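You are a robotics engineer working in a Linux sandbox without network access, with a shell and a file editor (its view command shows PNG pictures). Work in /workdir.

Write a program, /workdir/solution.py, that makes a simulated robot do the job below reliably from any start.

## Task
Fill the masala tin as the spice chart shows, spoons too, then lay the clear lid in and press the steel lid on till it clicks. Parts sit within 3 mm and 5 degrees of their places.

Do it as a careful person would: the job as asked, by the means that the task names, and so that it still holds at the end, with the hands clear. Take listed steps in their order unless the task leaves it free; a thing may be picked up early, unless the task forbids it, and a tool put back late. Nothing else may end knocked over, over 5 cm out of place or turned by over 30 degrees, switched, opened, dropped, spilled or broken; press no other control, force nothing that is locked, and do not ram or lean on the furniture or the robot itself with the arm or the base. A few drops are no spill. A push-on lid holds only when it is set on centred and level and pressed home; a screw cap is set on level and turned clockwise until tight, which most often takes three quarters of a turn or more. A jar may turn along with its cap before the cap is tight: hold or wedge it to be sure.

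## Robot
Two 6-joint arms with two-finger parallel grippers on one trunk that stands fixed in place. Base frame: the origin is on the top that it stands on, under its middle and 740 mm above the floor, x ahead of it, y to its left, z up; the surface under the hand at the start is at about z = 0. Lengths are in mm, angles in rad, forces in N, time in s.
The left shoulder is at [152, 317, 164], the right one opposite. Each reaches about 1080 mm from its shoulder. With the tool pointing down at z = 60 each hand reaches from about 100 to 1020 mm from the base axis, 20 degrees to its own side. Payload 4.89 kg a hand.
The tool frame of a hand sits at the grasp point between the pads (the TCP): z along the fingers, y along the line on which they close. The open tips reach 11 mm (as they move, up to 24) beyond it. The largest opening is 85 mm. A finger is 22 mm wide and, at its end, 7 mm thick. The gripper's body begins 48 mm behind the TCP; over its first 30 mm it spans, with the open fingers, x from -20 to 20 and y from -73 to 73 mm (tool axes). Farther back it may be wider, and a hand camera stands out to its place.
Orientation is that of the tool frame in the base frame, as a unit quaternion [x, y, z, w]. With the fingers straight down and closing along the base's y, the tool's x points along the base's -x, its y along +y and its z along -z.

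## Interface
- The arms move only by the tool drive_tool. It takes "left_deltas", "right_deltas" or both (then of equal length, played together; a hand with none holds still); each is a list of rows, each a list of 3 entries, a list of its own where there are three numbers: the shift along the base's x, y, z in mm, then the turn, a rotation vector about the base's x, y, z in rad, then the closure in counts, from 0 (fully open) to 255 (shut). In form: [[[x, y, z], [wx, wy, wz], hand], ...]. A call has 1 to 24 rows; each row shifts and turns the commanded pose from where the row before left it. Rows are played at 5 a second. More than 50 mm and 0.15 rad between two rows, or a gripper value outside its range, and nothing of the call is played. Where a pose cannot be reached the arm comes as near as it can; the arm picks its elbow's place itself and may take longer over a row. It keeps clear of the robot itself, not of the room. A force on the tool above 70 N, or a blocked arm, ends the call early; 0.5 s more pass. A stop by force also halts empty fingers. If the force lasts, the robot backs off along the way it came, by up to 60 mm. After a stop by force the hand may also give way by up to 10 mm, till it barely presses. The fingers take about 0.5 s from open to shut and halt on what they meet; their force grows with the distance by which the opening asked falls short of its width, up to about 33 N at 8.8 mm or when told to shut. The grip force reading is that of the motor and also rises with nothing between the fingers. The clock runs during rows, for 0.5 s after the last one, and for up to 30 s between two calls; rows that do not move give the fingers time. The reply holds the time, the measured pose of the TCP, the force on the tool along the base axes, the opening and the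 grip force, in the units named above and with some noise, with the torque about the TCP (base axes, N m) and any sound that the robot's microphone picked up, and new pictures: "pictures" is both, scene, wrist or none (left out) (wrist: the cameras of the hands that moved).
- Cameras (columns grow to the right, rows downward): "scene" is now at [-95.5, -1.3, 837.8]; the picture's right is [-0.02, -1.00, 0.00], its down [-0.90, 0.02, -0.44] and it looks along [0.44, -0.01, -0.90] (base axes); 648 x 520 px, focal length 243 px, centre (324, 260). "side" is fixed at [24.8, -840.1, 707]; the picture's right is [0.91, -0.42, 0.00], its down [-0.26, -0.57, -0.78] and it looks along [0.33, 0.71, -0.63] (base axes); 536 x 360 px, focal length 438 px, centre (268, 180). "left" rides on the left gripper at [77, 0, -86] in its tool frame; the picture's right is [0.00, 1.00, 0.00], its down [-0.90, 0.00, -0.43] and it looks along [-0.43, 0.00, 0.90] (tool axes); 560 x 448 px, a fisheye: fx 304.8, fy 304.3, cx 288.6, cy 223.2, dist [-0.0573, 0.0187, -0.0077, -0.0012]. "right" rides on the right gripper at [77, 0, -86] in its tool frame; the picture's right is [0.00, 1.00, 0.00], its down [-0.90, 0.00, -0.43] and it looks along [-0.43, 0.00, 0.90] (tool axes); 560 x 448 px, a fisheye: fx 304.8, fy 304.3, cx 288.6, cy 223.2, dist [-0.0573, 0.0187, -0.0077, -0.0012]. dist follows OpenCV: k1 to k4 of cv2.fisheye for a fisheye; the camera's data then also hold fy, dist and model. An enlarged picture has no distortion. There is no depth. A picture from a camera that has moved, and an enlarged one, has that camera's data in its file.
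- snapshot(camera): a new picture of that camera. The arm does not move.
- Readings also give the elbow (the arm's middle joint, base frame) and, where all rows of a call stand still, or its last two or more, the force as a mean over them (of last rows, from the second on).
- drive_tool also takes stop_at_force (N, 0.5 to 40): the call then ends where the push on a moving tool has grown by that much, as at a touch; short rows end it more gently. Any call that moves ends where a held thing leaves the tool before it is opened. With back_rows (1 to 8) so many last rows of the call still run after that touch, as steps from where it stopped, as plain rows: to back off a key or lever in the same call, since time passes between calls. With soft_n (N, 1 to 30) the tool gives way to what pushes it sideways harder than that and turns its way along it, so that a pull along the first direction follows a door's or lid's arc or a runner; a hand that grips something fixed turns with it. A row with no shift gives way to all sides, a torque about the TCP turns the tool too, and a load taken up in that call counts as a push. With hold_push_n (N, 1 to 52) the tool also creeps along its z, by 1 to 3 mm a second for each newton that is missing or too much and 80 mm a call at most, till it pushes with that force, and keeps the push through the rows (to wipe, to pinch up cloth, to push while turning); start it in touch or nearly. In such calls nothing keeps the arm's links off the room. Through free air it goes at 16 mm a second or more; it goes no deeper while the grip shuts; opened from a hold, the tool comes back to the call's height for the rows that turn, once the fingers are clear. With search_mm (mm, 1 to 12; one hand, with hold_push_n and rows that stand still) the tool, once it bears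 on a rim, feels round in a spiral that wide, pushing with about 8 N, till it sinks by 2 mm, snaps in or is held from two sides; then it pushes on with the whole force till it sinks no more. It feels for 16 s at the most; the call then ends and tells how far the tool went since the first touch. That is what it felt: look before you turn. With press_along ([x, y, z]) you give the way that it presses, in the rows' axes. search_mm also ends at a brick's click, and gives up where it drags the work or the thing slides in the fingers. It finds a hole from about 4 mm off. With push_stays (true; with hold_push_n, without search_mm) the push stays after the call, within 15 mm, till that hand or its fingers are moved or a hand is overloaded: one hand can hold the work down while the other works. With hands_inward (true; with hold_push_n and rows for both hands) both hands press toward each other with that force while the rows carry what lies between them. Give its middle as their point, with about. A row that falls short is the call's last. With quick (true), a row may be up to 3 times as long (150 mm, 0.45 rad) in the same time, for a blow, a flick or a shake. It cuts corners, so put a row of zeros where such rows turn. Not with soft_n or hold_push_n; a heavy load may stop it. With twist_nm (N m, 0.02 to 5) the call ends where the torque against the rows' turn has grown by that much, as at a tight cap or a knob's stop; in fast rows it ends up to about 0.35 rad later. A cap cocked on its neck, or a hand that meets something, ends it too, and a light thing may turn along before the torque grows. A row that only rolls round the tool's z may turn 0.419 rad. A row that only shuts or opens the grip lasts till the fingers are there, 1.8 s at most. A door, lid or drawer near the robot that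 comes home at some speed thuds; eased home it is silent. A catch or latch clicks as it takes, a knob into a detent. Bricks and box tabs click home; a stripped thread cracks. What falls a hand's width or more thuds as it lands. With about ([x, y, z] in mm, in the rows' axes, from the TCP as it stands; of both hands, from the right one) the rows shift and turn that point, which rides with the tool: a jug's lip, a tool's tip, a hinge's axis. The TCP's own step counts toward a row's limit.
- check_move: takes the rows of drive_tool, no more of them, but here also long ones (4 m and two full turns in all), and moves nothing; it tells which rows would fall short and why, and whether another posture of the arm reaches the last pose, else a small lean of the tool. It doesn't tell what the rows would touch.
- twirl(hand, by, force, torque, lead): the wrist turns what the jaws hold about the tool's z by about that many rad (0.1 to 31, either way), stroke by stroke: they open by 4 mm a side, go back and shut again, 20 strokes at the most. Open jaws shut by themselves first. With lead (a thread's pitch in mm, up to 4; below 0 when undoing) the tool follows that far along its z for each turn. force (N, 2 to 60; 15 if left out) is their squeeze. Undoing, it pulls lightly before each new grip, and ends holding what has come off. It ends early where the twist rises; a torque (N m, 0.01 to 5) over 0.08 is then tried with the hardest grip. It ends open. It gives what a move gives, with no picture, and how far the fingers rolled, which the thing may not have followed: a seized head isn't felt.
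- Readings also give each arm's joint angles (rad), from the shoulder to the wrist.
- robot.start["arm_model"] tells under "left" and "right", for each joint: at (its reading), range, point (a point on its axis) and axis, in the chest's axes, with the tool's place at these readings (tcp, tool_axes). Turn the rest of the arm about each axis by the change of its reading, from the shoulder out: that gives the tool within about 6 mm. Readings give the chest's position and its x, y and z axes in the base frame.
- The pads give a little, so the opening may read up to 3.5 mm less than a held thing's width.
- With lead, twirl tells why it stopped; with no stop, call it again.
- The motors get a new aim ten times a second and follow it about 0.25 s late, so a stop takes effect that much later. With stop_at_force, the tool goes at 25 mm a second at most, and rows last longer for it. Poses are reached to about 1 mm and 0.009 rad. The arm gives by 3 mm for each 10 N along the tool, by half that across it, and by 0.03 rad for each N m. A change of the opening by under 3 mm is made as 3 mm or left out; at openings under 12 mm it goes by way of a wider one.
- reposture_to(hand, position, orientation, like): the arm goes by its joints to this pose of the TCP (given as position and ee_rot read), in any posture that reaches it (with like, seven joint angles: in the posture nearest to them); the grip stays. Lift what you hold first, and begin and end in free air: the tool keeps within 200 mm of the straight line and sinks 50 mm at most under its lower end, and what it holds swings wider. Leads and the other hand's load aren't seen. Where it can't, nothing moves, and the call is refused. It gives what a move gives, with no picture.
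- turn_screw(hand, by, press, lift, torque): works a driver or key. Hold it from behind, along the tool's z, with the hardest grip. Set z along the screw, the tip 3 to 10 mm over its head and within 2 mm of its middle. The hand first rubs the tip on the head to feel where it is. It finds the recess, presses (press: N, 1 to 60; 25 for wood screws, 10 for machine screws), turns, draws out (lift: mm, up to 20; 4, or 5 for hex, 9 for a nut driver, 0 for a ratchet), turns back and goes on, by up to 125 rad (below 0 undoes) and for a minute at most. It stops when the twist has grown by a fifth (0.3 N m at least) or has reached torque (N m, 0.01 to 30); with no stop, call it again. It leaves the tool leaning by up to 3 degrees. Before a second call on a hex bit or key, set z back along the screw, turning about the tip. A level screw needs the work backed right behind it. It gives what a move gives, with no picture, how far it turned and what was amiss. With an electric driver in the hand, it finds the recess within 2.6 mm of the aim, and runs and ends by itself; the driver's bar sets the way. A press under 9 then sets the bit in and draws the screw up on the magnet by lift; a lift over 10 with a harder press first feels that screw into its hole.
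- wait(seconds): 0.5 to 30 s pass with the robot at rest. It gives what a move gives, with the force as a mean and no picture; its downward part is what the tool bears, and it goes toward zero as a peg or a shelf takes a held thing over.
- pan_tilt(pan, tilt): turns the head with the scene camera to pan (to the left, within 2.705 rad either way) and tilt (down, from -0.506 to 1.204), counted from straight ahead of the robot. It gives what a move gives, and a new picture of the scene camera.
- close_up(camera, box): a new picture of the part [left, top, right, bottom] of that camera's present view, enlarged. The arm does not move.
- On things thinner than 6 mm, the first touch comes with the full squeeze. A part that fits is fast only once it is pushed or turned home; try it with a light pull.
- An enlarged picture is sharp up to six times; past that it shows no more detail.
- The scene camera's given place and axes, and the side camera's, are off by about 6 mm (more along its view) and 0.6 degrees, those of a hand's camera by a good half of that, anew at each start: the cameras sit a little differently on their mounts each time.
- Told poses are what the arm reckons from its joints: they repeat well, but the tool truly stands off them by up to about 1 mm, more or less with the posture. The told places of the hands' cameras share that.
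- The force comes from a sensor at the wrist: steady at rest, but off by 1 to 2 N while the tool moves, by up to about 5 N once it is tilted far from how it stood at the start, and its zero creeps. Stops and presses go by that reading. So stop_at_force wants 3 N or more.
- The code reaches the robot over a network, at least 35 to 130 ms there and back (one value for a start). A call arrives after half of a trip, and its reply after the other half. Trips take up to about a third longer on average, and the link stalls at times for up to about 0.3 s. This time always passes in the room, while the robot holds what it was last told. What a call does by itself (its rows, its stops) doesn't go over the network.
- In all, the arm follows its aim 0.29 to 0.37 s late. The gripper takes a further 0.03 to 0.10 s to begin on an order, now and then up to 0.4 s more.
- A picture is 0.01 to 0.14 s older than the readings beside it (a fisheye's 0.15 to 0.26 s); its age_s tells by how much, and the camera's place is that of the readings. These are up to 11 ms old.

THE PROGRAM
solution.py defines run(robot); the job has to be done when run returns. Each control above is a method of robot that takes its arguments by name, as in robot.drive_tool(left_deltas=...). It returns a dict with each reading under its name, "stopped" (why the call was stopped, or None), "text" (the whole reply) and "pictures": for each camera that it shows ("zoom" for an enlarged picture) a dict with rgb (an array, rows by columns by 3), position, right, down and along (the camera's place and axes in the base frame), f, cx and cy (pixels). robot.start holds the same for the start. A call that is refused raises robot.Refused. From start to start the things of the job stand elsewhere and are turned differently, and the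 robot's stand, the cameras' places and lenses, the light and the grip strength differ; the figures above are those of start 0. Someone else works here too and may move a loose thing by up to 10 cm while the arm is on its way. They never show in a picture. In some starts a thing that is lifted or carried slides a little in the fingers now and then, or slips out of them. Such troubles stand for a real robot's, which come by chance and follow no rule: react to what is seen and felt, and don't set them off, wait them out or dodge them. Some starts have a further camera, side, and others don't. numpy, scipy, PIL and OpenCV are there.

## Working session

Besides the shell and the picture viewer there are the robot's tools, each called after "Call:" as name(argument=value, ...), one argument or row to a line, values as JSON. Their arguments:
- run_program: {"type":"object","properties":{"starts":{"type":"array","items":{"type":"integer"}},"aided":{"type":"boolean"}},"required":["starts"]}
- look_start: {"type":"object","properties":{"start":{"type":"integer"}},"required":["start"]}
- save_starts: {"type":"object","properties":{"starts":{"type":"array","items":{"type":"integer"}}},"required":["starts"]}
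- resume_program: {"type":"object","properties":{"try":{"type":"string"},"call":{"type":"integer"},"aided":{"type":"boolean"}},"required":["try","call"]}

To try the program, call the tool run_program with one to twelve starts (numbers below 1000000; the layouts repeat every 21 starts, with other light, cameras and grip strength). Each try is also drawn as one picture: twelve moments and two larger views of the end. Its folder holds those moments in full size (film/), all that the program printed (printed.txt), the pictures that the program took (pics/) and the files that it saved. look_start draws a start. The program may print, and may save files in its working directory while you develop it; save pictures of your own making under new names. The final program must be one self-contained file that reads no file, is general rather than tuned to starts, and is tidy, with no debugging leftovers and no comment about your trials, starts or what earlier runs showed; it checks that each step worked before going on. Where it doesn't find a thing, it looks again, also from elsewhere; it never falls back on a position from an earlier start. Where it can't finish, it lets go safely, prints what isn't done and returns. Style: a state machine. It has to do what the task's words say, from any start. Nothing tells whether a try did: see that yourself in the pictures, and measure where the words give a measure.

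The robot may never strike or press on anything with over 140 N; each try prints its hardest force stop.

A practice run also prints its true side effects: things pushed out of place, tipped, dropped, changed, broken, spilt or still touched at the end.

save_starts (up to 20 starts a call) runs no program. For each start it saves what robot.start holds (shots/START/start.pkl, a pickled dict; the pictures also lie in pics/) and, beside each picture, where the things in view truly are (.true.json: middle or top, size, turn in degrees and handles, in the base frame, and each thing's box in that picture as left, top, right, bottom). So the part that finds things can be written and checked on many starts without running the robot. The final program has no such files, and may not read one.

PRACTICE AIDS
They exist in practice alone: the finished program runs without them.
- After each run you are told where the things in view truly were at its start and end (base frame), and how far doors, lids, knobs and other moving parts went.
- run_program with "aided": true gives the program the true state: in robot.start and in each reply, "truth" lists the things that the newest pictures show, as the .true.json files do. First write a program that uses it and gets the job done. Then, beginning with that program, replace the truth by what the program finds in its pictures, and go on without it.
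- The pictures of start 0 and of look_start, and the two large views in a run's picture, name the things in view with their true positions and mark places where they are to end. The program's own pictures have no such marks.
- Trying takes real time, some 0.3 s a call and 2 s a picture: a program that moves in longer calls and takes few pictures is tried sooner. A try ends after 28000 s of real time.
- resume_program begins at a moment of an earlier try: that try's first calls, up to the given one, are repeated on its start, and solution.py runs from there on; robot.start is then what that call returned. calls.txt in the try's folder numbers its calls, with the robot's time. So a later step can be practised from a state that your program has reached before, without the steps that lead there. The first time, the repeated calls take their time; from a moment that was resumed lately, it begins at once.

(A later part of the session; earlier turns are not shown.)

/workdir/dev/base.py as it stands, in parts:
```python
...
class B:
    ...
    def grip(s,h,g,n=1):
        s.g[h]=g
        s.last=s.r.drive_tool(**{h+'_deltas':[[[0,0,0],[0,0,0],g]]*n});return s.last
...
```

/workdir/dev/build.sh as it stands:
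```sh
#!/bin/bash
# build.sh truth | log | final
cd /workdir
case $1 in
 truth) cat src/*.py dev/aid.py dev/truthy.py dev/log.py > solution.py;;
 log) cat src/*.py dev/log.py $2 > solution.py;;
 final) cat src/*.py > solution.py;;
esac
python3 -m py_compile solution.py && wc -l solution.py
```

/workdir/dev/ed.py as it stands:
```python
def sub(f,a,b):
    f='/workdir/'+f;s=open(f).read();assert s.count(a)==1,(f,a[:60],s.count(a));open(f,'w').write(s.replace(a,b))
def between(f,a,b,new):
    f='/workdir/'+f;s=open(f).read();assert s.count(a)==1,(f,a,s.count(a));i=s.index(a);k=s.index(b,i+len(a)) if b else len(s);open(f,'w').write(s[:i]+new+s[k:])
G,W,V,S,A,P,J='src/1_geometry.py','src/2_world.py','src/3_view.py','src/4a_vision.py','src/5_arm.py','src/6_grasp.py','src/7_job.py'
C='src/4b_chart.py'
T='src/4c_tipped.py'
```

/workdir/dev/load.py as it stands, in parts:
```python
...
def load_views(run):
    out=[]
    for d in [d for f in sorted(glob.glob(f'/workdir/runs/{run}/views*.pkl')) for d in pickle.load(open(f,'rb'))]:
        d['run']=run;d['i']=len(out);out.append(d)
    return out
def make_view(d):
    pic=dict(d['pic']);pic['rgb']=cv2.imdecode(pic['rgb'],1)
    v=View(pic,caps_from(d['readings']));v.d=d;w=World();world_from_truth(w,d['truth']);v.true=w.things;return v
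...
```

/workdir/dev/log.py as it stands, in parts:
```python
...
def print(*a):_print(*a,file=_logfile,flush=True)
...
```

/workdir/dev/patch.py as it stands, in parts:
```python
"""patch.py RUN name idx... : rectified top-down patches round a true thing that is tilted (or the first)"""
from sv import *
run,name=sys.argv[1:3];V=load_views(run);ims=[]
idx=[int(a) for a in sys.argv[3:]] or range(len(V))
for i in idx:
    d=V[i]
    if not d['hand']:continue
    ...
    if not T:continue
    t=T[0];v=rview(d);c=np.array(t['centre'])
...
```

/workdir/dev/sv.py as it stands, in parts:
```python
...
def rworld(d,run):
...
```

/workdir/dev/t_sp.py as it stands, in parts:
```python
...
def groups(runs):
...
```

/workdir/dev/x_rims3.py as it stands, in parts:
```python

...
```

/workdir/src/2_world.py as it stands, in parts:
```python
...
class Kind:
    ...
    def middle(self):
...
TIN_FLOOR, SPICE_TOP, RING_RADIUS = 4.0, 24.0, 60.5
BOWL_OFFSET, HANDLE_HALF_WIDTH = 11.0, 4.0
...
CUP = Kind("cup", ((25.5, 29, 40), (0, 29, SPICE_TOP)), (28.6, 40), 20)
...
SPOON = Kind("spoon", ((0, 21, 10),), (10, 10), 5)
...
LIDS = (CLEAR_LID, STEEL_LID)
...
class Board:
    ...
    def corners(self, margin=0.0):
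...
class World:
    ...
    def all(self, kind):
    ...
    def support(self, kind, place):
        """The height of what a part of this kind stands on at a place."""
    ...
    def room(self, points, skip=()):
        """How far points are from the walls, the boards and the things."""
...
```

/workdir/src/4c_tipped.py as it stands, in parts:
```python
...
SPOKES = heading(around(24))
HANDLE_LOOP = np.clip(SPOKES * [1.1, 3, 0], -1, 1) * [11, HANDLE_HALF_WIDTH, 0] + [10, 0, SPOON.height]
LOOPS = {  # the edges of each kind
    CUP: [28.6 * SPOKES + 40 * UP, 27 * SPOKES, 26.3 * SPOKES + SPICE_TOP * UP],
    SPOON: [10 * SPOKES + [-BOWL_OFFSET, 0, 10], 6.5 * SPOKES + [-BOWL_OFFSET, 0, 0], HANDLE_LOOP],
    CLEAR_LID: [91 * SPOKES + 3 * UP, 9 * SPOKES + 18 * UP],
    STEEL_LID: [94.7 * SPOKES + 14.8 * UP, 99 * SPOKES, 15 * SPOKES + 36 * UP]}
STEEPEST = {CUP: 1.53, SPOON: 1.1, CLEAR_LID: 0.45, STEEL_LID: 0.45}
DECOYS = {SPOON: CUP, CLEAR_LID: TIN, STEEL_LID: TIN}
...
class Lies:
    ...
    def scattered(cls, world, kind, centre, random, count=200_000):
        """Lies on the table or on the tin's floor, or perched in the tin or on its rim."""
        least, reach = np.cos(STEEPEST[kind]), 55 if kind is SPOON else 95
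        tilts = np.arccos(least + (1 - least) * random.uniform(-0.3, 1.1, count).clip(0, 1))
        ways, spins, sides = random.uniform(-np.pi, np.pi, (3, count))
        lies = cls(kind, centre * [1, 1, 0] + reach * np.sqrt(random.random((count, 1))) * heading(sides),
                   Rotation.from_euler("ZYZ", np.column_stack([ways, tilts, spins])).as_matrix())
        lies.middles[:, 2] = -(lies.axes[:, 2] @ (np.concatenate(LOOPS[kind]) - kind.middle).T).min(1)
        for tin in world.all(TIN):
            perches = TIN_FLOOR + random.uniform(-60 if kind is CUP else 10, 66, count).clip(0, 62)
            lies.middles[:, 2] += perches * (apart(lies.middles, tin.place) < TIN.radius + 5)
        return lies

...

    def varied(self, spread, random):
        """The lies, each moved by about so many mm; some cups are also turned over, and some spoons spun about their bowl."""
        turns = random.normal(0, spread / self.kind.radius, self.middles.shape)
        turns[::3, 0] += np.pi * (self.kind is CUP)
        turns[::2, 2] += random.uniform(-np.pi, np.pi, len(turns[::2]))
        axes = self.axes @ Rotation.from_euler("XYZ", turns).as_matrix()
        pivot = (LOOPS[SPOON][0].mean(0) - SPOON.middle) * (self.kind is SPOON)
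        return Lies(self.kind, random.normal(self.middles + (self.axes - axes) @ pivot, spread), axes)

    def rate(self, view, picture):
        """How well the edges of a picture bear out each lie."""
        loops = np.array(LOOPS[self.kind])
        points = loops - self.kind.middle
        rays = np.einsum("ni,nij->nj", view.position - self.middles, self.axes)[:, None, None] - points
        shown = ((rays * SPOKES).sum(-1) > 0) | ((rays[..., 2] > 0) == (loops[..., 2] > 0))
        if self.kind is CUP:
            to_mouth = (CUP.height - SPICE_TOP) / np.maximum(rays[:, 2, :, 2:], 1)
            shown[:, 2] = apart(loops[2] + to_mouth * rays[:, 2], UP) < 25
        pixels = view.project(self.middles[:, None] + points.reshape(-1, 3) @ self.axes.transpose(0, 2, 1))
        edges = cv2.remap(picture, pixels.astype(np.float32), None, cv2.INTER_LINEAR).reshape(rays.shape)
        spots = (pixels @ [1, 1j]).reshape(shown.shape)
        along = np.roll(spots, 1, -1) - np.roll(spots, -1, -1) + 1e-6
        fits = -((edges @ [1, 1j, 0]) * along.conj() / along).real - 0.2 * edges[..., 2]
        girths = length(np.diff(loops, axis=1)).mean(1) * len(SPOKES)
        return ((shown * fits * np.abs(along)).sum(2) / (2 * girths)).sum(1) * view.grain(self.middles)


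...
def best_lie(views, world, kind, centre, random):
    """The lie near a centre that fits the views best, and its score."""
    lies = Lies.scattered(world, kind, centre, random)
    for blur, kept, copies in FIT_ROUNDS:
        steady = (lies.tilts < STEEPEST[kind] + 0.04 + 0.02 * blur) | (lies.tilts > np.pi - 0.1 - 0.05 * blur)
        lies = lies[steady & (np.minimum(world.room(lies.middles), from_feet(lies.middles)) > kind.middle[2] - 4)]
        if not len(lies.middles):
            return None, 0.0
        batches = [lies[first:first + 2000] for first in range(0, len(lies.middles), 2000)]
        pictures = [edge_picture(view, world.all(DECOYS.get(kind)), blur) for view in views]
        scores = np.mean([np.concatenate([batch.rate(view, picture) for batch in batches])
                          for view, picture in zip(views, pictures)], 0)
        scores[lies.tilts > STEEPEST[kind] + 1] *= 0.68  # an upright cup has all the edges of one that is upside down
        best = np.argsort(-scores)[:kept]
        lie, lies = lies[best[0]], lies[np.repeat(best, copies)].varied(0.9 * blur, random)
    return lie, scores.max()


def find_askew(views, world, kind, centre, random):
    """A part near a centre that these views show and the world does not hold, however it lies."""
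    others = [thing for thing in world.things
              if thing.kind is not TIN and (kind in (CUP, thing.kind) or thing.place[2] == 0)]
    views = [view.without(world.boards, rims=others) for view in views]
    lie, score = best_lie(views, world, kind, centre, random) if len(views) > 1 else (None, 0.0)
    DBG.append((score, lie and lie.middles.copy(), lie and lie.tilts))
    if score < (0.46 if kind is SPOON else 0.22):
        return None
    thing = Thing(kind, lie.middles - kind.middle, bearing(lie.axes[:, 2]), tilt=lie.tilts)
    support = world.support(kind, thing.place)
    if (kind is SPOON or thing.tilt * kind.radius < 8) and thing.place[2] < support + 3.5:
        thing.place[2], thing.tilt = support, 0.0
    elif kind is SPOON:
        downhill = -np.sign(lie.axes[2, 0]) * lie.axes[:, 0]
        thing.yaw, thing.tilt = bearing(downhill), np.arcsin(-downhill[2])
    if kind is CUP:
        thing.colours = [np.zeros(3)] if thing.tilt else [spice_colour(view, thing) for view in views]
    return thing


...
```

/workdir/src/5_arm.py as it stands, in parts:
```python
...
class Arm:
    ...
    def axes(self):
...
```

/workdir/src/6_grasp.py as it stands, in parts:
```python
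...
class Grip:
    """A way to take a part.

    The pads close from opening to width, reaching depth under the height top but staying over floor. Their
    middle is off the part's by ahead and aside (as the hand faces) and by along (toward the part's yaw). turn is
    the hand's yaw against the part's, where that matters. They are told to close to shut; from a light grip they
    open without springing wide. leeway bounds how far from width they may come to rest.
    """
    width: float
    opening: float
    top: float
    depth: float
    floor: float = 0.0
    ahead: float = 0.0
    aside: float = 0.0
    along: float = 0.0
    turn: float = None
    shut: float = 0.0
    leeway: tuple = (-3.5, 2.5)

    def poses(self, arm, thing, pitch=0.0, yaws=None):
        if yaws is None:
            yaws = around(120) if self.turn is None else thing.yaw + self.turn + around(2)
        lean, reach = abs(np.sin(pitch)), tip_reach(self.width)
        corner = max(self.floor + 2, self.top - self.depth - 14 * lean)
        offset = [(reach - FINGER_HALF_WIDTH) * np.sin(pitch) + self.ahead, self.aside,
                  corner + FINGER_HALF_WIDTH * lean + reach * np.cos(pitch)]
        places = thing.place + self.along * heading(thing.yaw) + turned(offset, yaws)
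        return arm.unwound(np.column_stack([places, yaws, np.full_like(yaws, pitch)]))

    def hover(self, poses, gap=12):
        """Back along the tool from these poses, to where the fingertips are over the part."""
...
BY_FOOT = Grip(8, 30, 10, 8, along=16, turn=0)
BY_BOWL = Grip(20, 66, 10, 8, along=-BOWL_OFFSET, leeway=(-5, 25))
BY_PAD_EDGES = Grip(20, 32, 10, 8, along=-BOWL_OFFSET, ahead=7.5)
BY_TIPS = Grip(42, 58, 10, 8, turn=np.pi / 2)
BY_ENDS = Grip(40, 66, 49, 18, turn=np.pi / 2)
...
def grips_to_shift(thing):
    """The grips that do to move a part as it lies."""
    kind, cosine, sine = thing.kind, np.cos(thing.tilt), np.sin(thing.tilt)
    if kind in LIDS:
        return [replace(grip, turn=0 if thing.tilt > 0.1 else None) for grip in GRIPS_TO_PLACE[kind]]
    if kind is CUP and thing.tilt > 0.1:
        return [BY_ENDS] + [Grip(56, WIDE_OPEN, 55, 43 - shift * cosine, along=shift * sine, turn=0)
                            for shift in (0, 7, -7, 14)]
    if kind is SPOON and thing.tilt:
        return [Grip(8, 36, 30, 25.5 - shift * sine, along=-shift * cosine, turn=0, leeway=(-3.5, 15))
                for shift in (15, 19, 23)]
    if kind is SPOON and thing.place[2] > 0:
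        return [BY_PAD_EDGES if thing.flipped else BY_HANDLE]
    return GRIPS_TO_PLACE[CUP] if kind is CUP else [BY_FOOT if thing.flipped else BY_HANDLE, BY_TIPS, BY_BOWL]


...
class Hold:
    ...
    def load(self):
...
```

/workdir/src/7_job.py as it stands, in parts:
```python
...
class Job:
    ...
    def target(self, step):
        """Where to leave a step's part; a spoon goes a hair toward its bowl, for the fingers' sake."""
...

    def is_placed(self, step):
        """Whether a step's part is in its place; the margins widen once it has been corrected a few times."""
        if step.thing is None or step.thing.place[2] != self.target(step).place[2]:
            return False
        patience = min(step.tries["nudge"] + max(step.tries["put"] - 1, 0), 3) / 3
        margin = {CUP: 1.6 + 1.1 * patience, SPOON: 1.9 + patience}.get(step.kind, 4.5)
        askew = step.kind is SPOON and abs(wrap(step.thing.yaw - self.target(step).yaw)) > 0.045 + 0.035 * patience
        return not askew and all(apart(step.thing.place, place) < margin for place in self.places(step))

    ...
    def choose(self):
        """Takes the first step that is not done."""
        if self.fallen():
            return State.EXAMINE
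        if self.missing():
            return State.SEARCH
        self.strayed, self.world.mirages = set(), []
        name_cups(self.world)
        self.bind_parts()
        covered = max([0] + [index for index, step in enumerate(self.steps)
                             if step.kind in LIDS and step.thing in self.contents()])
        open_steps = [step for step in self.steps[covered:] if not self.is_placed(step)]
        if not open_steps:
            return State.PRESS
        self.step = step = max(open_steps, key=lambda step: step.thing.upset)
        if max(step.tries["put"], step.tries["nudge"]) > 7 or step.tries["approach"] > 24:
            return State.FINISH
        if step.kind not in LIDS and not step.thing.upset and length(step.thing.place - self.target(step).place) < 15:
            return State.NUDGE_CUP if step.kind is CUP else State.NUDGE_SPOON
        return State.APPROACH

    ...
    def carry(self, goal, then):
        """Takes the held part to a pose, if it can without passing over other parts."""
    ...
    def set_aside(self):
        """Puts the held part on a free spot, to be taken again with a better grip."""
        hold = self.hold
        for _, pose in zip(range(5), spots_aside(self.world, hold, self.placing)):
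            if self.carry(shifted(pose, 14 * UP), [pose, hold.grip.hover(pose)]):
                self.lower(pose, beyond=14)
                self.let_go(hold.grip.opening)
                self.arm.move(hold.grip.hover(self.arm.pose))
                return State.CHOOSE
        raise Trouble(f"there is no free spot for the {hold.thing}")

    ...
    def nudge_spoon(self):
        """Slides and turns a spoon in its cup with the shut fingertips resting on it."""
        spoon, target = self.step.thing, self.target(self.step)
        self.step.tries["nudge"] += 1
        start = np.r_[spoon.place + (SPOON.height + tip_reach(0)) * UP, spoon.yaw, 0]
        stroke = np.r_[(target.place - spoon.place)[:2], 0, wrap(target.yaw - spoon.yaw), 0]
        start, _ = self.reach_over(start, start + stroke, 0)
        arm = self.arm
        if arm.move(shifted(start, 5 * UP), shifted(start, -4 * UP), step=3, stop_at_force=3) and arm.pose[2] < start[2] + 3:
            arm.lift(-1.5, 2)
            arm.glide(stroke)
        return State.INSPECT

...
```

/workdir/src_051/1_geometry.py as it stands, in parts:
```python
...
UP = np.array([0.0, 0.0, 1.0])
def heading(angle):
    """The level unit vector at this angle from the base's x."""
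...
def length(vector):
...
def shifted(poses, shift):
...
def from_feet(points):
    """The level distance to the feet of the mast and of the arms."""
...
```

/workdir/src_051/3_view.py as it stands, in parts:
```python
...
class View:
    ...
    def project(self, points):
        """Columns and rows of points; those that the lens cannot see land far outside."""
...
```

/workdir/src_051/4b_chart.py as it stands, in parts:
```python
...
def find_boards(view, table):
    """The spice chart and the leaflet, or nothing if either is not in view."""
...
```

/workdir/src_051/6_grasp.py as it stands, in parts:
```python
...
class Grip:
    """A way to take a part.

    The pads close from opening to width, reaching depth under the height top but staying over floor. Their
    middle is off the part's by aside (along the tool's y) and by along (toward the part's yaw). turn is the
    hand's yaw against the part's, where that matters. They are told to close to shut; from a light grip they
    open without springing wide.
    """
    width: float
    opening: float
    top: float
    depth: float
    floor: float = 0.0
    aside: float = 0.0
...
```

```bash
cd /workdir/dev; python3 - <<'EOF'
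from ed import *
sub(T,"SPOON: 1.1,","SPOON: np.pi,")
sub(T,"HANDLE_LOOP = np.clip(SPOKES * [1.1, 3, 0], -1, 1) * [11, HANDLE_HALF_WIDTH, 0] + [10, 0, SPOON.height]\n",
"""FLAT_HANDLE = np.clip(SPOKES * [1.03, 4, 0], -1, 1) * [16, HANDLE_HALF_WIDTH, 0] + [15, 0, SPOON.height]
HANDLE_LOOP = FLAT_HANDLE - (FLAT_HANDLE[:, :1] - SPOON.radius).clip(0) * [1, 0, 1]  # its end is bent down to a foot
""")
sub(T,"        if self.kind is CUP:\n            to_mouth","        shown[:, 2] |= self.kind is SPOON\n        if self.kind is CUP:\n            to_mouth")
sub(T,'''        lies = lies[steady & (np.minimum(world.room(lies.middles), from_feet(lies.middles)) > kind.middle[2] - 4)]
''','''        room = np.min([world.room(lies.middles), from_feet(lies.middles), lies.middles[:, 2]], 0)
        lies = lies[steady & (room > 0.9 * kind.waist - 1.7)]
''')
from t_sp import *
G=pickle.load(open('sp.pkl','rb'));G=[G[k] for k in (0,1,2,3,6,7,8,9,23,26,31,34,37)]
G+=groups(['056_start43'])[1:3]+groups(['058_start43'])[3:6]
for s in (66,67,68,69,70,71):
    g=groups(['059_start%d'%s]);G+=g[:3] if s in(68,69) else g[:1]
pickle.dump(G,open('sp.pkl','wb'));print(len(G))
EOF
(python3 t_sp.py 2 $(seq 0 13) > /tmp/o1 &  python3 t_sp.py 2 $(seq 14 30) > /tmp/o2; wait); cat /tmp/o1 /tmp/o2
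```

```text
27
0 start43 7 4 tilt 0 z 71 r 90 off 0 ['0.77 e1 t8', '0.75 e2 t12'] 7.8s
1 start43 14 4 None ['0.31 -'] 8.1s
2 start59 69 4 tilt 0 z 5 r 201 off 0 ['0.77 e1 t2', '0.78 e1 t0'] 7.7s
3 start59 85 4 tilt 180 z 5 r 156 off 3 ['0.73 e1 t170', '0.75 e1 t176'] 9.1s
4 start59 115 4 tilt 26 z 40 r 71 off 4 ['0.81 e2 t21', '0.88 e2 t24'] 7.6s
5 start60 69 4 tilt 83 z 44 r 59 off 47 ['0.59 e1 t83', '0.58 e1 t80'] 7.7s
6 start60 75 4 tilt 88 z 8 r 176 off 4 ['0.52 e2 t85', '0.54 e2 t87'] 9.6s
7 start60 82 4 tilt 88 z 8 r 176 off 5 ['0.48 e1 t85', '0.52 e2 t85'] 9.6s
8 start61 214 4 tilt 58 z 49 r 84 off 39 ['0.64 e3 t59', '0.36 e97 t90 -'] 7.3s
9 start62 89 4 tilt 130 z 45 r 18 off 18 ['0.14 e68 t53 -', '0.17 e70 t38 -'] 7.4s
10 start64 77 4 tilt 41 z 46 r 38 off 38 ['0.37 e1 t43 -', '0.22 e96 t61 -'] 7.4s
11 start64 101 4 tilt 88 z 23 r 79 off 31 ['0.25 e8 t61 -', '0.27 e15 t120 -'] 8.4s
12 start65 86 4 tilt 20 z 39 r 60 off 38 ['0.76 e2 t16', '0.77 e2 t14'] 7.7s
13 start43 16 4 tilt 180 z 33 r 55 off 3 ['1.01 e1 t175', '1.01 e0 t178'] 7.0s
14 start43 22 4 tilt 180 z 33 r 55 off 1 ['1.01 e0 t174', '1.02 e1 t176'] 7.0s
15 start43 34 4 tilt 128 z 10 r 242 off 0 ['0.37 e55 t106 -', '0.38 e46 t107 -'] 6.8s
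16 start43 52 4 tilt 0 z 33 r 58 off 0 ['0.97 e2 t5', '0.98 e2 t2'] 7.6s
17 start43 74 4 tilt 0 z 33 r 53 off 0 ['1.06 e1 t8', '1.05 e1 t7'] 7.4s
18 start66 79 4 tilt 88 z 36 r 56 off 25 ['0.62 e1 t86', '0.64 e1 t83'] 7.5s
19 start67 69 4 tilt 21 z 39 r 72 off 33 ['0.86 e2 t19', '0.86 e2 t17'] 8.0s
20 start68 79 4 tilt 0 z 33 r 56 off 0 ['0.97 e1 t2', '0.97 e1 t2'] 7.8s
21 start68 92 4 tilt 50 z 44 r 78 off 29 ['0.35 e17 t6 -', '0.34 e17 t6 -'] 8.2s
22 start68 98 4 tilt 50 z 44 r 78 off 0 ['0.38 e7 t13 -', '0.38 e11 t16 -'] 8.4s
23 start69 67 4 tilt 149 z 43 r 52 off 24 ['0.66 e8 t22', '0.66 e9 t22'] 7.5s
24 start69 90 4 tilt 152 z 42 r 49 off 3 ['0.75 e7 t17', '0.74 e7 t16'] 7.4s
25 start70 76 4 tilt 16 z 38 r 68 off 25 ['0.93 e1 t14', '0.94 e1 t12'] 8.2s
26 start71 67 4 tilt 180 z 33 r 57 off 3 ['1.02 e0 t173', '1.03 e1 t174'] 7.6s
```

```bash
cd /workdir/dev; python3 - <<'EOF'
from ed import *
sub(T,"some cups are also turned over, and some spoons spun about their bowl.","some are also turned over or spun, a spoon about its bowl.")
sub(T,"turns[::3, 0] += np.pi * (self.kind is CUP)","turns[::3, 0] += np.pi * (self.kind not in LIDS)")
EOF
(python3 t_sp.py 3 8 10 0 5 2 > /tmp/o1 &  python3 t_sp.py 3 15 21 22 23 24 9 > /tmp/o2; wait); cat /tmp/o1 /tmp/o2
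```

```text
0 start43 7 4 tilt 0 z 71 r 90 off 0 ['0.76 e1 t4', '0.72 e2 t8', '0.74 e1 t1'] 9.2s
2 start59 69 4 tilt 0 z 5 r 201 off 0 ['0.76 e2 t5', '0.78 e1 t1', '0.77 e1 t2'] 7.8s
5 start60 69 4 tilt 83 z 44 r 59 off 47 ['0.59 e0 t84', '0.61 e0 t82', '0.58 e0 t81'] 7.8s
8 start61 214 4 tilt 58 z 49 r 84 off 39 ['0.65 e2 t58', '0.36 e23 t10 -', '0.37 e21 t34 -'] 7.9s
10 start64 77 4 tilt 41 z 46 r 38 off 38 ['0.20 e95 t125 -', '0.21 e96 t62 -', '0.22 e96 t60 -'] 8.1s
9 start62 89 4 tilt 130 z 45 r 18 off 18 ['0.17 e86 t128 -', '0.19 e79 t141 -', '0.16 e68 t38 -'] 8.3s
15 start43 34 4 tilt 128 z 10 r 242 off 0 ['0.37 e64 t106 -', '0.37 e44 t106 -', '0.36 e50 t106 -'] 7.0s
21 start68 92 4 tilt 50 z 44 r 78 off 29 ['0.34 e18 t3 -', '0.33 e12 t11 -', '0.33 e12 t10 -'] 8.0s
22 start68 98 4 tilt 50 z 44 r 78 off 0 ['0.39 e12 t14 -', '0.39 e11 t17 -', '0.40 e11 t15 -'] 8.3s
23 start69 67 4 tilt 149 z 43 r 52 off 24 ['0.67 e9 t21', '0.65 e9 t19', '0.66 e9 t21'] 8.0s
24 start69 90 4 tilt 152 z 42 r 49 off 3 ['0.74 e8 t19', '0.73 e8 t14', '0.74 e7 t15'] 7.3s
```

```bash
cd /workdir/dev; python3 - <<'EOF'
from ed import *
sub(T,"(room > 0.9 * kind.waist - 1.7)","(room > kind.waist - 6)")
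sub(T,"0.46 if kind is SPOON","0.42 if kind is SPOON")
between(T,"    support = world.support(kind, thing.place)","        downhill =",'''    support, heights = world.support(kind, thing.place), np.concatenate(LOOPS[kind]) - kind.middle
    if thing.place[2] + (heights @ lie.axes[2]).max() < support + heights[:, 2].max() + 5.5 and (
            kind is SPOON or thing.tilt < 1):
        thing.place[2], thing.tilt = support, 0.0
    elif kind is SPOON and thing.place[2] > 10:
''')
sub(P,"BY_PAD_EDGES = Grip(20, 32, 10, 8, along=-BOWL_OFFSET, ahead=7.5)\n","")
sub(P,"    ahead: float = 0.0\n","")
sub(P," + self.ahead,",",")
sub(P,'''middle is off the part's by ahead and aside (as the hand faces) and by along (toward the part's yaw). turn is
    the hand's yaw''','''middle is off the part's by aside (along the tool's y) and by along (toward the part's yaw). turn is the
    hand's yaw''')
sub(P,"BY_PAD_EDGES if","replace(BY_FOOT, along=12.5) if")
between(P,"    if kind is SPOON and thing.tilt:","    if kind is SPOON and thing.place[2] > 0:",'''    if kind is SPOON and thing.tilt and thing.place[2] > 10:  # by its upper end, over the rims of the cups
        return [Grip(20, 32, 30, 27 - shift * sine, floor=TIN_FLOOR + CUP.height - 2 - thing.place[2],
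                     along=-shift * cosine, turn=0, leeway=(-21, 4)) for shift in (11, 17)]
    if kind is SPOON and thing.tilt:
        return [replace(BY_TIPS, turn=0, top=16, depth=17)]
''')
sub(J,'''        if step.kind not in LIDS and not step.thing.upset and length(step.thing.place - self.target(step).place) < 15:
''','''        if self.slide_target(step):
''')
sub(J,'''    def is_placed(self, step):''','''    def slide_target(self, step):
        """Where to slide a step's part, if at all: to its place or, for a spoon, to where the fingers fit round it."""
        thing = step.thing
        if step.kind not in LIDS and not thing.upset and length(thing.place - self.target(step).place) < 15:
            return self.target(step)
        for cup in self.world.all(CUP):
            place = cup.place + SPICE_TOP * UP - 3 * heading(thing.yaw)
            if step.kind is SPOON and not thing.tilt and 2 < length(thing.place - place) < 18:
                return replace(thing, place=place)
        return None

    def is_placed(self, step):''')
sub(J,"spoon, target = self.step.thing, self.target(self.step)","spoon, target = self.step.thing, self.slide_target(self.step)")
EOF
sed -n '/^def find_askew/,/^def odd/p' ../src/4c_tipped.py
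```

```text
def find_askew(views, world, kind, centre, random):
    """A part near a centre that these views show and the world does not hold, however it lies."""
    others = [thing for thing in world.things
              if thing.kind is not TIN and (kind in (CUP, thing.kind) or thing.place[2] == 0)]
    views = [view.without(world.boards, rims=others) for view in views]
    lie, score = best_lie(views, world, kind, centre, random) if len(views) > 1 else (None, 0.0)
    DBG.append((score, lie and lie.middles.copy(), lie and lie.tilts))
    if score < (0.42 if kind is SPOON else 0.22):
        return None
    thing = Thing(kind, lie.middles - kind.middle, bearing(lie.axes[:, 2]), tilt=lie.tilts)
    support, heights = world.support(kind, thing.place), np.concatenate(LOOPS[kind]) - kind.middle
    if thing.place[2] + (heights @ lie.axes[2]).max() < support + heights[:, 2].max() + 5.5 and (
            kind is SPOON or thing.tilt < 1):
        thing.place[2], thing.tilt = support, 0.0
    elif kind is SPOON and thing.place[2] > 10:
        downhill = -np.sign(lie.axes[2, 0]) * lie.axes[:, 0]
        thing.yaw, thing.tilt = bearing(downhill), np.arcsin(-downhill[2])
    if kind is CUP:
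        thing.colours = [np.zeros(3)] if thing.tilt else [spice_colour(view, thing) for view in views]
    return thing


def odd_spots(view, world):
```

```bash
cd /workdir/dev; python3 - <<'EOF'
from ed import *
between(T,"    support, heights = ","        thing.place[2], thing.tilt = support",'''    support = world.support(kind, thing.place)
    if kind is SPOON:
        level = lie.middles[2] + lie.heights().max() < support + SPOON.height + 5.5
    else:
        level = thing.tilt * kind.radius < 8 and thing.place[2] < support + 3.5
    if level:
''')
sub(T,"-(lies.axes[:, 2] @ (np.concatenate(LOOPS[kind]) - kind.middle).T).min(1)","-lies.heights().min(1)")
sub(T,"    def varied(self,",'''    def heights(self):
        """How high the points of its edges are over its middle."""
        return self.axes[..., 2, :] @ (np.concatenate(LOOPS[self.kind]) - self.kind.middle).T

    def varied(self,''')
between(P,"        return [Grip(20, 32, 30, 27","    if kind is SPOON and thing.place[2] > 0:",'''        return [Grip(20, 32, 30, 27 - 14 * sine, floor=TIN_FLOOR + CUP.height - 1.7 - thing.place[2],
                     along=-14 * cosine, turn=0, leeway=(-21, 4))]
    if kind is SPOON and thing.tilt:  # it lies on its side on the table
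        return [replace(BY_TIPS, top=17, depth=18, floor=-thing.place[2], turn=0)]
''')
sub(J,"if self.carry(shifted(pose, 14 * UP), [pose, hold.grip.hover(pose)]):","if self.carry(shifted(pose, 20 * UP), [pose, hold.grip.hover(pose)]):")
EOF
./build.sh log dev/x_rims3.py
```

```text
2386 solution.py
```

Call:
run_program(
  starts=[72,73,74,75,76,77],
  aided=true,
)

```text
start 72: the program ran to its end; ended at 2664 s after 1719 calls; force stops 0; side effects: none; picture: runs/060_start72/film.png
truly, at the start (base frame, mm): masala tin middle [276.0, 108.0, 33.0], turned -92.0 degrees; salt cup middle [432.0, -108.0, 20.0], turned 103.0 degrees; turmeric cup middle [101.0, 4.0, 20.0], turned 42.0 degrees; mustard cup middle [346.0, 258.0, 20.0], turned -136.0 degrees; coriander cup middle [432.0, 86.0, 20.0], turned -45.0 degrees; chilli cup middle [150.0, 269.0, 20.0], turned -124.0 degrees; cardamom cup middle [255.0, -62.0, 20.0], turned -117.0 degrees; cumin cup middle [420.0, -10.0, 20.0], turned 112.0 degrees; spice spoon middle [427.0, 210.0, 5.0], turned 100.0 degrees; spice spoon middle [434.0, 426.0, 5.0], turned -16.0 degrees; clear inner lid middle [254.0, 419.0, 9.0], turned 93.0 degrees; masala tin lid middle [154.0, -241.0, 18.0], turned 94.0 degrees; spice chart middle [596.0, -30.0, 133.0], turned -97.0 degrees; masala tin leaflet middle [642.0, 368.0, 133.0], turned -89.0 degrees
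truly, at the end (base frame, mm): masala tin middle [276.0, 108.0, 33.0], turned -92.0 degrees; salt cup middle [276.0, 108.0, 24.0], turned 124.0 degrees; turmeric cup middle [214.0, 113.0, 24.0], turned -150.0 degrees; mustard cup middle [244.0, 56.0, 24.0], turned -107.0 degrees; coriander cup middle [304.0, 55.0, 24.0], turned -69.0 degrees; chilli cup middle [337.0, 106.0, 24.0], turned -40.0 degrees; cardamom cup middle [307.0, 159.0, 24.0], turned 69.0 degrees; cumin cup middle [248.0, 161.0, 24.0], turned -109.0 degrees; spice spoon middle [336.0, 105.0, 33.0], turned -94.0 degrees; spice spoon middle [430.0, 38.0, 20.0], turned -4.0 degrees; clear inner lid middle [254.0, 419.0, 9.0], turned 93.0 degrees; masala tin lid middle [154.0, -241.0, 18.0], turned 94.0 degrees; masala tin leaflet middle [642.0, 368.0, 133.0], turned -89.0 degrees
DROP 358 r 54 z 33.0 t 0
DROP 409 r 54 z 33.0 t 180
DROP 598 r 54 z 33.0 t 180
JUDGE salt 0.0 ring [0.7 0.6 0.9 3.  0.6 1.3] yaw -2.3 spoons [(0.7, -2, 33.0), (115.4, 88, 20.0)] lids [(311.8, 9.0), (369.7, 18.0)] tilts [('spice spoon', 88)]
closed False troubles ['dropped', 'the fingers did not close on the spoon', 'the spoon is out of reach'] tries coriander cup:ap3pu2 cardamom cup:ap3pu2 chilli spoon:nu1 turmeric spoon:nu1ap4

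start 73: the program ran to its end; ended at 802 s after 508 calls; force stops 0; side effects: none; picture: runs/060_start73/film.png
truly, at the start (base frame, mm): masala tin middle [294.0, 186.0, 33.0], turned -94.0 degrees; salt cup middle [451.0, -55.0, 20.0], turned -132.0 degrees; turmeric cup middle [211.0, 24.0, 20.0], turned -84.0 degrees; mustard cup middle [30.0, 263.0, 20.0], turned -58.0 degrees; coriander cup middle [132.0, 142.0, 20.0], turned -78.0 degrees; chilli cup middle [375.0, 339.0, 20.0], turned -152.0 degrees; cardamom cup middle [475.0, 235.0, 20.0], turned -153.0 degrees; cumin cup middle [325.0, 13.0, 20.0], turned 77.0 degrees; spice spoon middle [153.0, 323.0, 5.0], turned -175.0 degrees; spice spoon middle [457.0, 431.0, 5.0], turned -117.0 degrees; clear inner lid middle [297.0, 555.0, 9.0], turned 82.0 degrees; masala tin lid middle [180.0, -216.0, 18.0], turned -155.0 degrees; spice chart middle [619.0, -42.0, 133.0], turned -93.0 degrees; masala tin leaflet middle [655.0, 418.0, 133.0], turned -92.0 degrees
truly, at the end (base frame, mm): masala tin middle [294.0, 186.0, 33.0], turned -94.0 degrees; salt cup middle [294.0, 186.0, 24.0], turned -138.0 degrees; turmeric cup middle [234.0, 188.0, 24.0], turned -43.0 degrees; mustard cup middle [261.0, 134.0, 24.0], turned -179.0 degrees; coriander cup middle [321.0, 132.0, 24.0], turned -97.0 degrees; chilli cup middle [353.0, 182.0, 24.0], turned -150.0 degrees; cardamom cup middle [326.0, 237.0, 24.0], turned 104.0 degrees; cumin cup middle [266.0, 240.0, 24.0], turned 41.0 degrees; spice spoon middle [362.0, 168.0, 38.0], turned -97.0 degrees; spice spoon middle [457.0, 431.0, 5.0], turned -117.0 degrees; clear inner lid middle [297.0, 555.0, 9.0], turned 82.0 degrees;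 masala tin lid middle [180.0, -216.0, 18.0], turned -155.0 degrees; masala tin leaflet middle [655.0, 418.0, 133.0], turned -92.0 degrees
DROP 289 r 39 z 40.0 t 26
DROP 363 r 70 z 38.0 t 16
JUDGE salt 0.0 ring [1.8 0.8 1.1 1.  0.4 0.7] yaw -2.7 spoons [(16.9, -4, 38.0), (268.3, -24, 5.0)] lids [(369.0, 9.0), (417.9, 18.0)] tilts [('spice spoon', 16)]
closed False troubles ['dropped', 'the fingers met something on the way to the spoon', 'the fingers met something on the way to the spoon', 'the fingers met something on the way to the spoon', 'the fingers met something on the way to the spoon'] tries chilli spoon:ap5

start 74: the program ran to its end; ended at 819 s after 504 calls; force stops 0; side effects: none; picture: runs/060_start74/film.png
truly, at the start (base frame, mm): masala tin middle [207.0, 93.0, 33.0], turned -125.0 degrees; salt cup middle [72.0, -249.0, 20.0], turned 15.0 degrees; turmeric cup middle [-17.0, 147.0, 20.0], turned -14.0 degrees; mustard cup middle [547.0, 282.0, 20.0], turned -37.0 degrees; coriander cup middle [462.0, 132.0, 20.0], turned -126.0 degrees; chilli cup middle [351.0, 202.0, 20.0], turned 130.0 degrees; cardamom cup middle [174.0, -133.0, 20.0], turned -160.0 degrees; cumin cup middle [378.0, 82.0, 20.0], turned -129.0 degrees; spice spoon middle [44.0, 223.0, 5.0], turned -168.0 degrees; spice spoon middle [474.0, 353.0, 5.0], turned 161.0 degrees; clear inner lid middle [252.0, 396.0, 9.0], turned -43.0 degrees; masala tin lid middle [-94.0, -188.0, 18.0], turned -131.0 degrees; masala tin leaflet middle [659.0, 90.0, 133.0], turned -124.0 degrees; spice chart middle [400.0, -255.0, 133.0], turned -118.0 degrees
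truly, at the end (base frame, mm): masala tin middle [207.0, 93.0, 33.0], turned -125.0 degrees; salt cup middle [207.0, 93.0, 24.0], turned 114.0 degrees; turmeric cup middle [156.0, 125.0, 24.0], turned 17.0 degrees; mustard cup middle [153.0, 64.0, 24.0], turned 180.0 degrees; coriander cup middle [205.0, 32.0, 24.0], turned 180.0 degrees; chilli cup middle [258.0, 61.0, 24.0], turned 128.0 degrees; cardamom cup middle [260.0, 121.0, 24.0], turned 143.0 degrees; cumin cup middle [210.0, 153.0, 24.0], turned 153.0 degrees; spice spoon middle [251.0, 37.0, 40.0], turned -124.0 degrees; spice spoon middle [474.0, 353.0, 5.0], turned 161.0 degrees; clear inner lid middle [252.0, 396.0, 9.0], turned -43.0 degrees; masala tin lid middle [-94.0, -188.0, 18.0], turned -131.0 degrees; spice chart middle [400.0, -255.0, 133.0], turned -118.0 degrees
DROP 273 r 43 z 38.0 t 17
DROP 361 r 71 z 40.0 t 24
JUDGE salt 0.0 ring [0.3 0.6 0.9 0.3 0.9 0.6] yaw -32.1 spoons [(24.9, -2, 40.0), (363.2, -77, 5.0)] lids [(306.3, 9.0), (411.8, 18.0)] tilts [('spice spoon', 24)]
closed False troubles ['dropped', 'the fingers met something on the way to the spoon', 'the fingers met something on the way to the spoon', 'the fingers met something on the way to the spoon', 'the fingers met something on the way to the spoon'] tries salt cup:ap4pu1nu1 chilli spoon:ap5

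start 75: the program ran to its end; ended at 288 s after 205 calls; force stops 0; side effects: none; picture: runs/060_start75/film.png
truly, at the start (base frame, mm): masala tin middle [264.0, 148.0, 33.0], turned -87.0 degrees; salt cup middle [358.0, -104.0, 20.0], turned 36.0 degrees; turmeric cup middle [125.0, -10.0, 20.0], turned 77.0 degrees; mustard cup middle [261.0, 375.0, 20.0], turned -180.0 degrees; coriander cup middle [85.0, 159.0, 20.0], turned 111.0 degrees; chilli cup middle [58.0, 283.0, 20.0], turned 78.0 degrees; cardamom cup middle [345.0, -7.0, 20.0], turned 107.0 degrees; cumin cup middle [431.0, 9.0, 20.0], turned 81.0 degrees; spice spoon middle [431.0, 253.0, 5.0], turned 22.0 degrees; spice spoon middle [420.0, 182.0, 5.0], turned 34.0 degrees; clear inner lid middle [301.0, 569.0, 9.0], turned 146.0 degrees; masala tin lid middle [162.0, -188.0, 18.0], turned 102.0 degrees; masala tin leaflet middle [566.0, 406.0, 133.0], turned -84.0 degrees; spice chart middle [609.0, 12.0, 133.0], turned -84.0 degrees
truly, at the end (base frame, mm): masala tin middle [264.0, 148.0, 33.0], turned -87.0 degrees; salt cup middle [358.0, -104.0, 20.0], turned 36.0 degrees; turmeric cup middle [125.0, -10.0, 20.0], turned 77.0 degrees; mustard cup middle [261.0, 375.0, 20.0], turned -180.0 degrees; coriander cup middle [85.0, 159.0, 20.0], turned 111.0 degrees; chilli cup middle [58.0, 283.0, 20.0], turned 78.0 degrees; cardamom cup middle [345.0, -7.0, 20.0], turned 107.0 degrees; cumin cup middle [431.0, 9.0, 20.0], turned 81.0 degrees; spice spoon middle [431.0, 253.0, 5.0], turned 22.0 degrees; spice spoon middle [420.0, 182.0, 5.0], turned 34.0 degrees; clear inner lid middle [301.0, 569.0, 9.0], turned 146.0 degrees; masala tin lid middle [162.0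, -188.0, 18.0], turned 102.0 degrees; masala tin leaflet middle [566.0, 406.0, 133.0], turned -84.0 degrees
JUDGE salt 269.0 ring [212.3 138.5 169.  263.6 157.  135.2] yaw -163.5 spoons [(140.0, -85, 5.0), (99.4, -73, 5.0)] lids [(422.6, 9.0), (351.1, 18.0)] tilts []
closed False troubles [] tries

start 76: the program ran to its end; ended at 1431 s after 909 calls; force stops 0; side effects: none; picture: runs/060_start76/film.png
truly, at the start (base frame, mm): masala tin middle [317.0, -99.0, 33.0], turned -70.0 degrees; salt cup middle [134.0, -209.0, 20.0], turned 91.0 degrees; turmeric cup middle [498.0, -136.0, 20.0], turned 74.0 degrees; mustard cup middle [335.0, 93.0, 20.0], turned -73.0 degrees; coriander cup middle [128.0, -113.0, 20.0], turned -62.0 degrees; chilli cup middle [213.0, 56.0, 20.0], turned 106.0 degrees; cardamom cup middle [482.0, -239.0, 20.0], turned 12.0 degrees; cumin cup middle [456.0, 29.0, 20.0], turned 136.0 degrees; spice spoon middle [295.0, 172.0, 5.0], turned -31.0 degrees; spice spoon middle [412.0, 161.0, 5.0], turned 75.0 degrees; clear inner lid middle [59.0, 174.0, 9.0], turned -72.0 degrees; masala tin lid middle [388.0, -482.0, 18.0], turned 169.0 degrees; masala tin leaflet middle [579.0, 290.0, 133.0], turned -79.0 degrees; spice chart middle [687.0, -163.0, 133.0], turned -79.0 degrees
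truly, at the end (base frame, mm): masala tin middle [317.0, -99.0, 33.0], turned -70.0 degrees; salt cup middle [317.0, -99.0, 24.0], turned 114.0 degrees; turmeric cup middle [260.0, -115.0, 24.0], turned 56.0 degrees; mustard cup middle [302.0, -158.0, 24.0], turned -140.0 degrees; coriander cup middle [359.0, -142.0, 24.0], turned -144.0 degrees; chilli cup middle [377.0, -84.0, 24.0], turned -179.0 degrees; cardamom cup middle [333.0, -42.0, 24.0], turned 58.0 degrees; cumin cup middle [275.0, -55.0, 24.0], turned 106.0 degrees; spice spoon middle [238.0, -84.0, 23.0], turned -122.0 degrees; spice spoon middle [378.0, -83.0, 33.0], turned -78.0 degrees; clear inner lid middle [59.0, 174.0, 9.0], turned -72.0 degrees; masala tin lid middle [388.0, -482.0, 18.0], turned 169.0 degrees; masala tin leaflet middle [579.0, 290.0, 133.0], turned -79.0 degrees
DROP 273 r 64 z 33.0 t 0
DROP 321 r 80 z 23.0 t 81
JUDGE salt 0.0 ring [1.5 0.5 1.2 1.7 1.1 1.3] yaw 14.6 spoons [(36.5, -47, 23.0), (2.6, -3, 33.0)] lids [(375.6, 9.0), (389.5, 18.0)] tilts [('spice spoon', 81)]
closed False troubles ['dropped'] tries salt cup:ap3pu1 chilli spoon:nu1

start 77: the program ran to its end; ended at 1165 s after 811 calls; force stops 0; side effects: none; picture: runs/060_start77/film.png
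truly, at the start (base frame, mm): masala tin middle [321.0, 69.0, 33.0], turned -106.0 degrees; salt cup middle [108.0, -9.0, 20.0], turned 21.0 degrees; turmeric cup middle [119.0, 88.0, 20.0], turned 9.0 degrees; mustard cup middle [502.0, 284.0, 20.0], turned 155.0 degrees; coriander cup middle [267.0, 245.0, 20.0], turned -119.0 degrees; chilli cup middle [369.0, 252.0, 20.0], turned -98.0 degrees; cardamom cup middle [469.0, -43.0, 20.0], turned -67.0 degrees; cumin cup middle [484.0, 193.0, 20.0], turned 13.0 degrees; spice spoon middle [502.0, 86.0, 5.0], turned -23.0 degrees; spice spoon middle [539.0, 454.0, 5.0], turned 18.0 degrees; clear inner lid middle [366.0, 488.0, 9.0], turned -77.0 degrees; masala tin lid middle [140.0, -224.0, 18.0], turned -161.0 degrees; spice chart middle [605.0, -174.0, 133.0], turned -101.0 degrees; masala tin leaflet middle [699.0, 258.0, 133.0], turned -107.0 degrees
truly, at the end (base frame, mm): masala tin middle [321.0, 69.0, 33.0], turned -106.0 degrees; salt cup middle [321.0, 70.0, 24.0], turned 34.0 degrees; turmeric cup middle [261.0, 82.0, 24.0], turned 56.0 degrees; mustard cup middle [280.0, 24.0, 24.0], turned 171.0 degrees; coriander cup middle [339.0, 11.0, 24.0], turned -164.0 degrees; chilli cup middle [379.0, 55.0, 24.0], turned -89.0 degrees; cardamom cup middle [361.0, 113.0, 24.0], turned -69.0 degrees; cumin cup middle [303.0, 126.0, 24.0], turned -62.0 degrees; spice spoon middle [381.0, 10.0, 12.0], turned 46.0 degrees; spice spoon middle [539.0, 454.0, 5.0], turned 18.0 degrees; clear inner lid middle [366.0, 488.0, 9.0], turned -77.0 degrees; masala tin lid middle [140.0, -224.0, 18.0], turned -161.0 degrees
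DROP 265 r 84 z 12.0 t 88
JUDGE salt 1.0 ring [1.3 0.3 0.5 1.  0.7 1.1] yaw -12.6 spoons [(45.8, 149, 12.0), (428.8, 121, 5.0)] lids [(421.4, 9.0), (344.4, 18.0)] tilts [('spice spoon', 88)]
closed False troubles ['dropped', 'the left arm fell short of its aim'] tries
```

```bash
cd /workdir/dev; cut -c1-330 ../runs/060_start75/log.txt | head; cat why.py
```

```text
[0] t13 cpu0.5 survey None 
[11] t15 cpu1.3 read_chart None 
[13] t17 cpu0.1 search None tin[248. 148.]
   camera 5 [ 0.3 -0.3  2.5 -0.9 -3.4 -0. ] spread 0.20
[14] t36 cpu6.0 calibrate None tin[264. 148.] cup[432.   9.] cup[260. 376.] cup[346.  -7.] cup[ 85. 159.] cup[125. -11.]
   camera 5 [ 1.1  1.2 -1.2 -0.4 -3.2 -0. ] spread 0.26
[30] t61 cpu6.3 calibrate None tin[264. 147.] cup[432.   9.] cup[261. 376.] cup[345.  -8.] cup[ 86. 160.] cup[124. -10.] cup[ 358. -104.]
Not found: spoon
[47] t282 cpu37.1 search None tin[264. 147.] cup[431.   8.] cup[261. 376.] cup[346.  -7.] cup[ 85. 160.] cup[125. -10.] cup[ 359. -105.] ste[ 162. -188.] cup[ 58. 282.] cle[299. 569.]
Not done: the tin is not filled and closed.
"""why.py RUN name : how each view scores the true thing"""
from sv import *
np.set_printoptions(suppress=True,precision=2,linewidth=200)
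run,name=sys.argv[1:3];V=load_views(run);n=0
for d in V:
    if not d['hand'] or d['state'] not in('search','calibrate'):continue
    v=rview(d);T=[t for t in v.true if name in str(t)]
    if not T:continue
    t=T[0];w=rworld(d,run);s=v.without([x for x in w.loose() if apart(x.place,t.place)>15]+w.boards)
    vis=s.sees(t.contour()[0]).mean()
    if vis<.25:continue
    f=measure(s,t,7,0,-1);print(d['i'],d['hand'],np.round(d['readings'][d['hand']+'_position']),'g%.2f vis %.2f'%(v.grain(t.place),vis),(f.place-t.place)[:2],'sc%.2f sh%.2f'%(f.score,f.share),looks_right(s,f),w.could_hold(f));n+=1
    if n>15:break
```

```bash
cd /workdir/dev; python3 why.py 060_start75 spoon; python3 patch.py 060_start75 spoon $(seq 4 50)
```

```text
17 right [ 460. -241.  200.] g1.96 vis 0.40 [-2. -1.] sc0.38 sh0.00 False True
23 right [440. -60. 200.] g1.41 vis 0.36 [ 0.36 -3.1 ] sc0.48 sh0.92 False True
45 right [ 400. -200.  259.] g1.90 vis 0.34 [-1.28  1.69] sc0.45 sh0.00 False True
47 right [420. -80. 259.] g1.60 vis 0.32 [-6.01  6.11] sc0.39 sh0.82 False True
56 right [400.  59. 259.] g1.35 vis 0.32 [-0.5 -1.1] sc0.43 sh0.92 False True
```

```bash
cd /workdir/dev; python3 - <<'EOF'
from sv import *
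r='060_start75';V=load_views(r);w=rworld(V[20],r)
for b in w.boards:print(b.width,b.foot,np.degrees(b.yaw))
print(np.degrees(w.table.yaw),w.table.low,w.table.high,[(d['i'],d['state']) for d in V[:7]])
ims=[]
for i in (3,4):
    v=make_view(V[i]);im=v.picture['rgb'][...,::-1].copy()
    for b in w.boards:cv2.polylines(im,[v.project(b.corners()).astype(np.int32)],True,(255,0,255))
    if i==3:
        for b in find_boards(v,w.table):cv2.polylines(im,[v.project(b.corners()).astype(np.int32)],True,(0,255,0));print(b.width,b.foot,np.degrees(b.yaw),b.score)
    ims.append(cv2.resize(im,(648,520)))
cv2.imwrite('/workdir/v/t.png',np.hstack(ims))
EOF
```

```text
300.0 [516.66245862   1.46918641   0.        ] 5.997323858521058
420.0 [441.49902272 358.5845471    0.        ] -7.828902327972558
7.0 [-124. -556.] [647.41389531 748.        ] [(0, 'survey'), (1, 'survey'), (2, 'survey'), (3, 'read_chart'), (4, 'read_chart'), (5, 'search'), (6, 'calibrate')]
300.0 [501.66245862   4.46918641   0.        ] 6.799464771704212 0.95175034
420.0 [448.49902272 386.5845471    0.        ] 3.601605684887365 0.69718134
```

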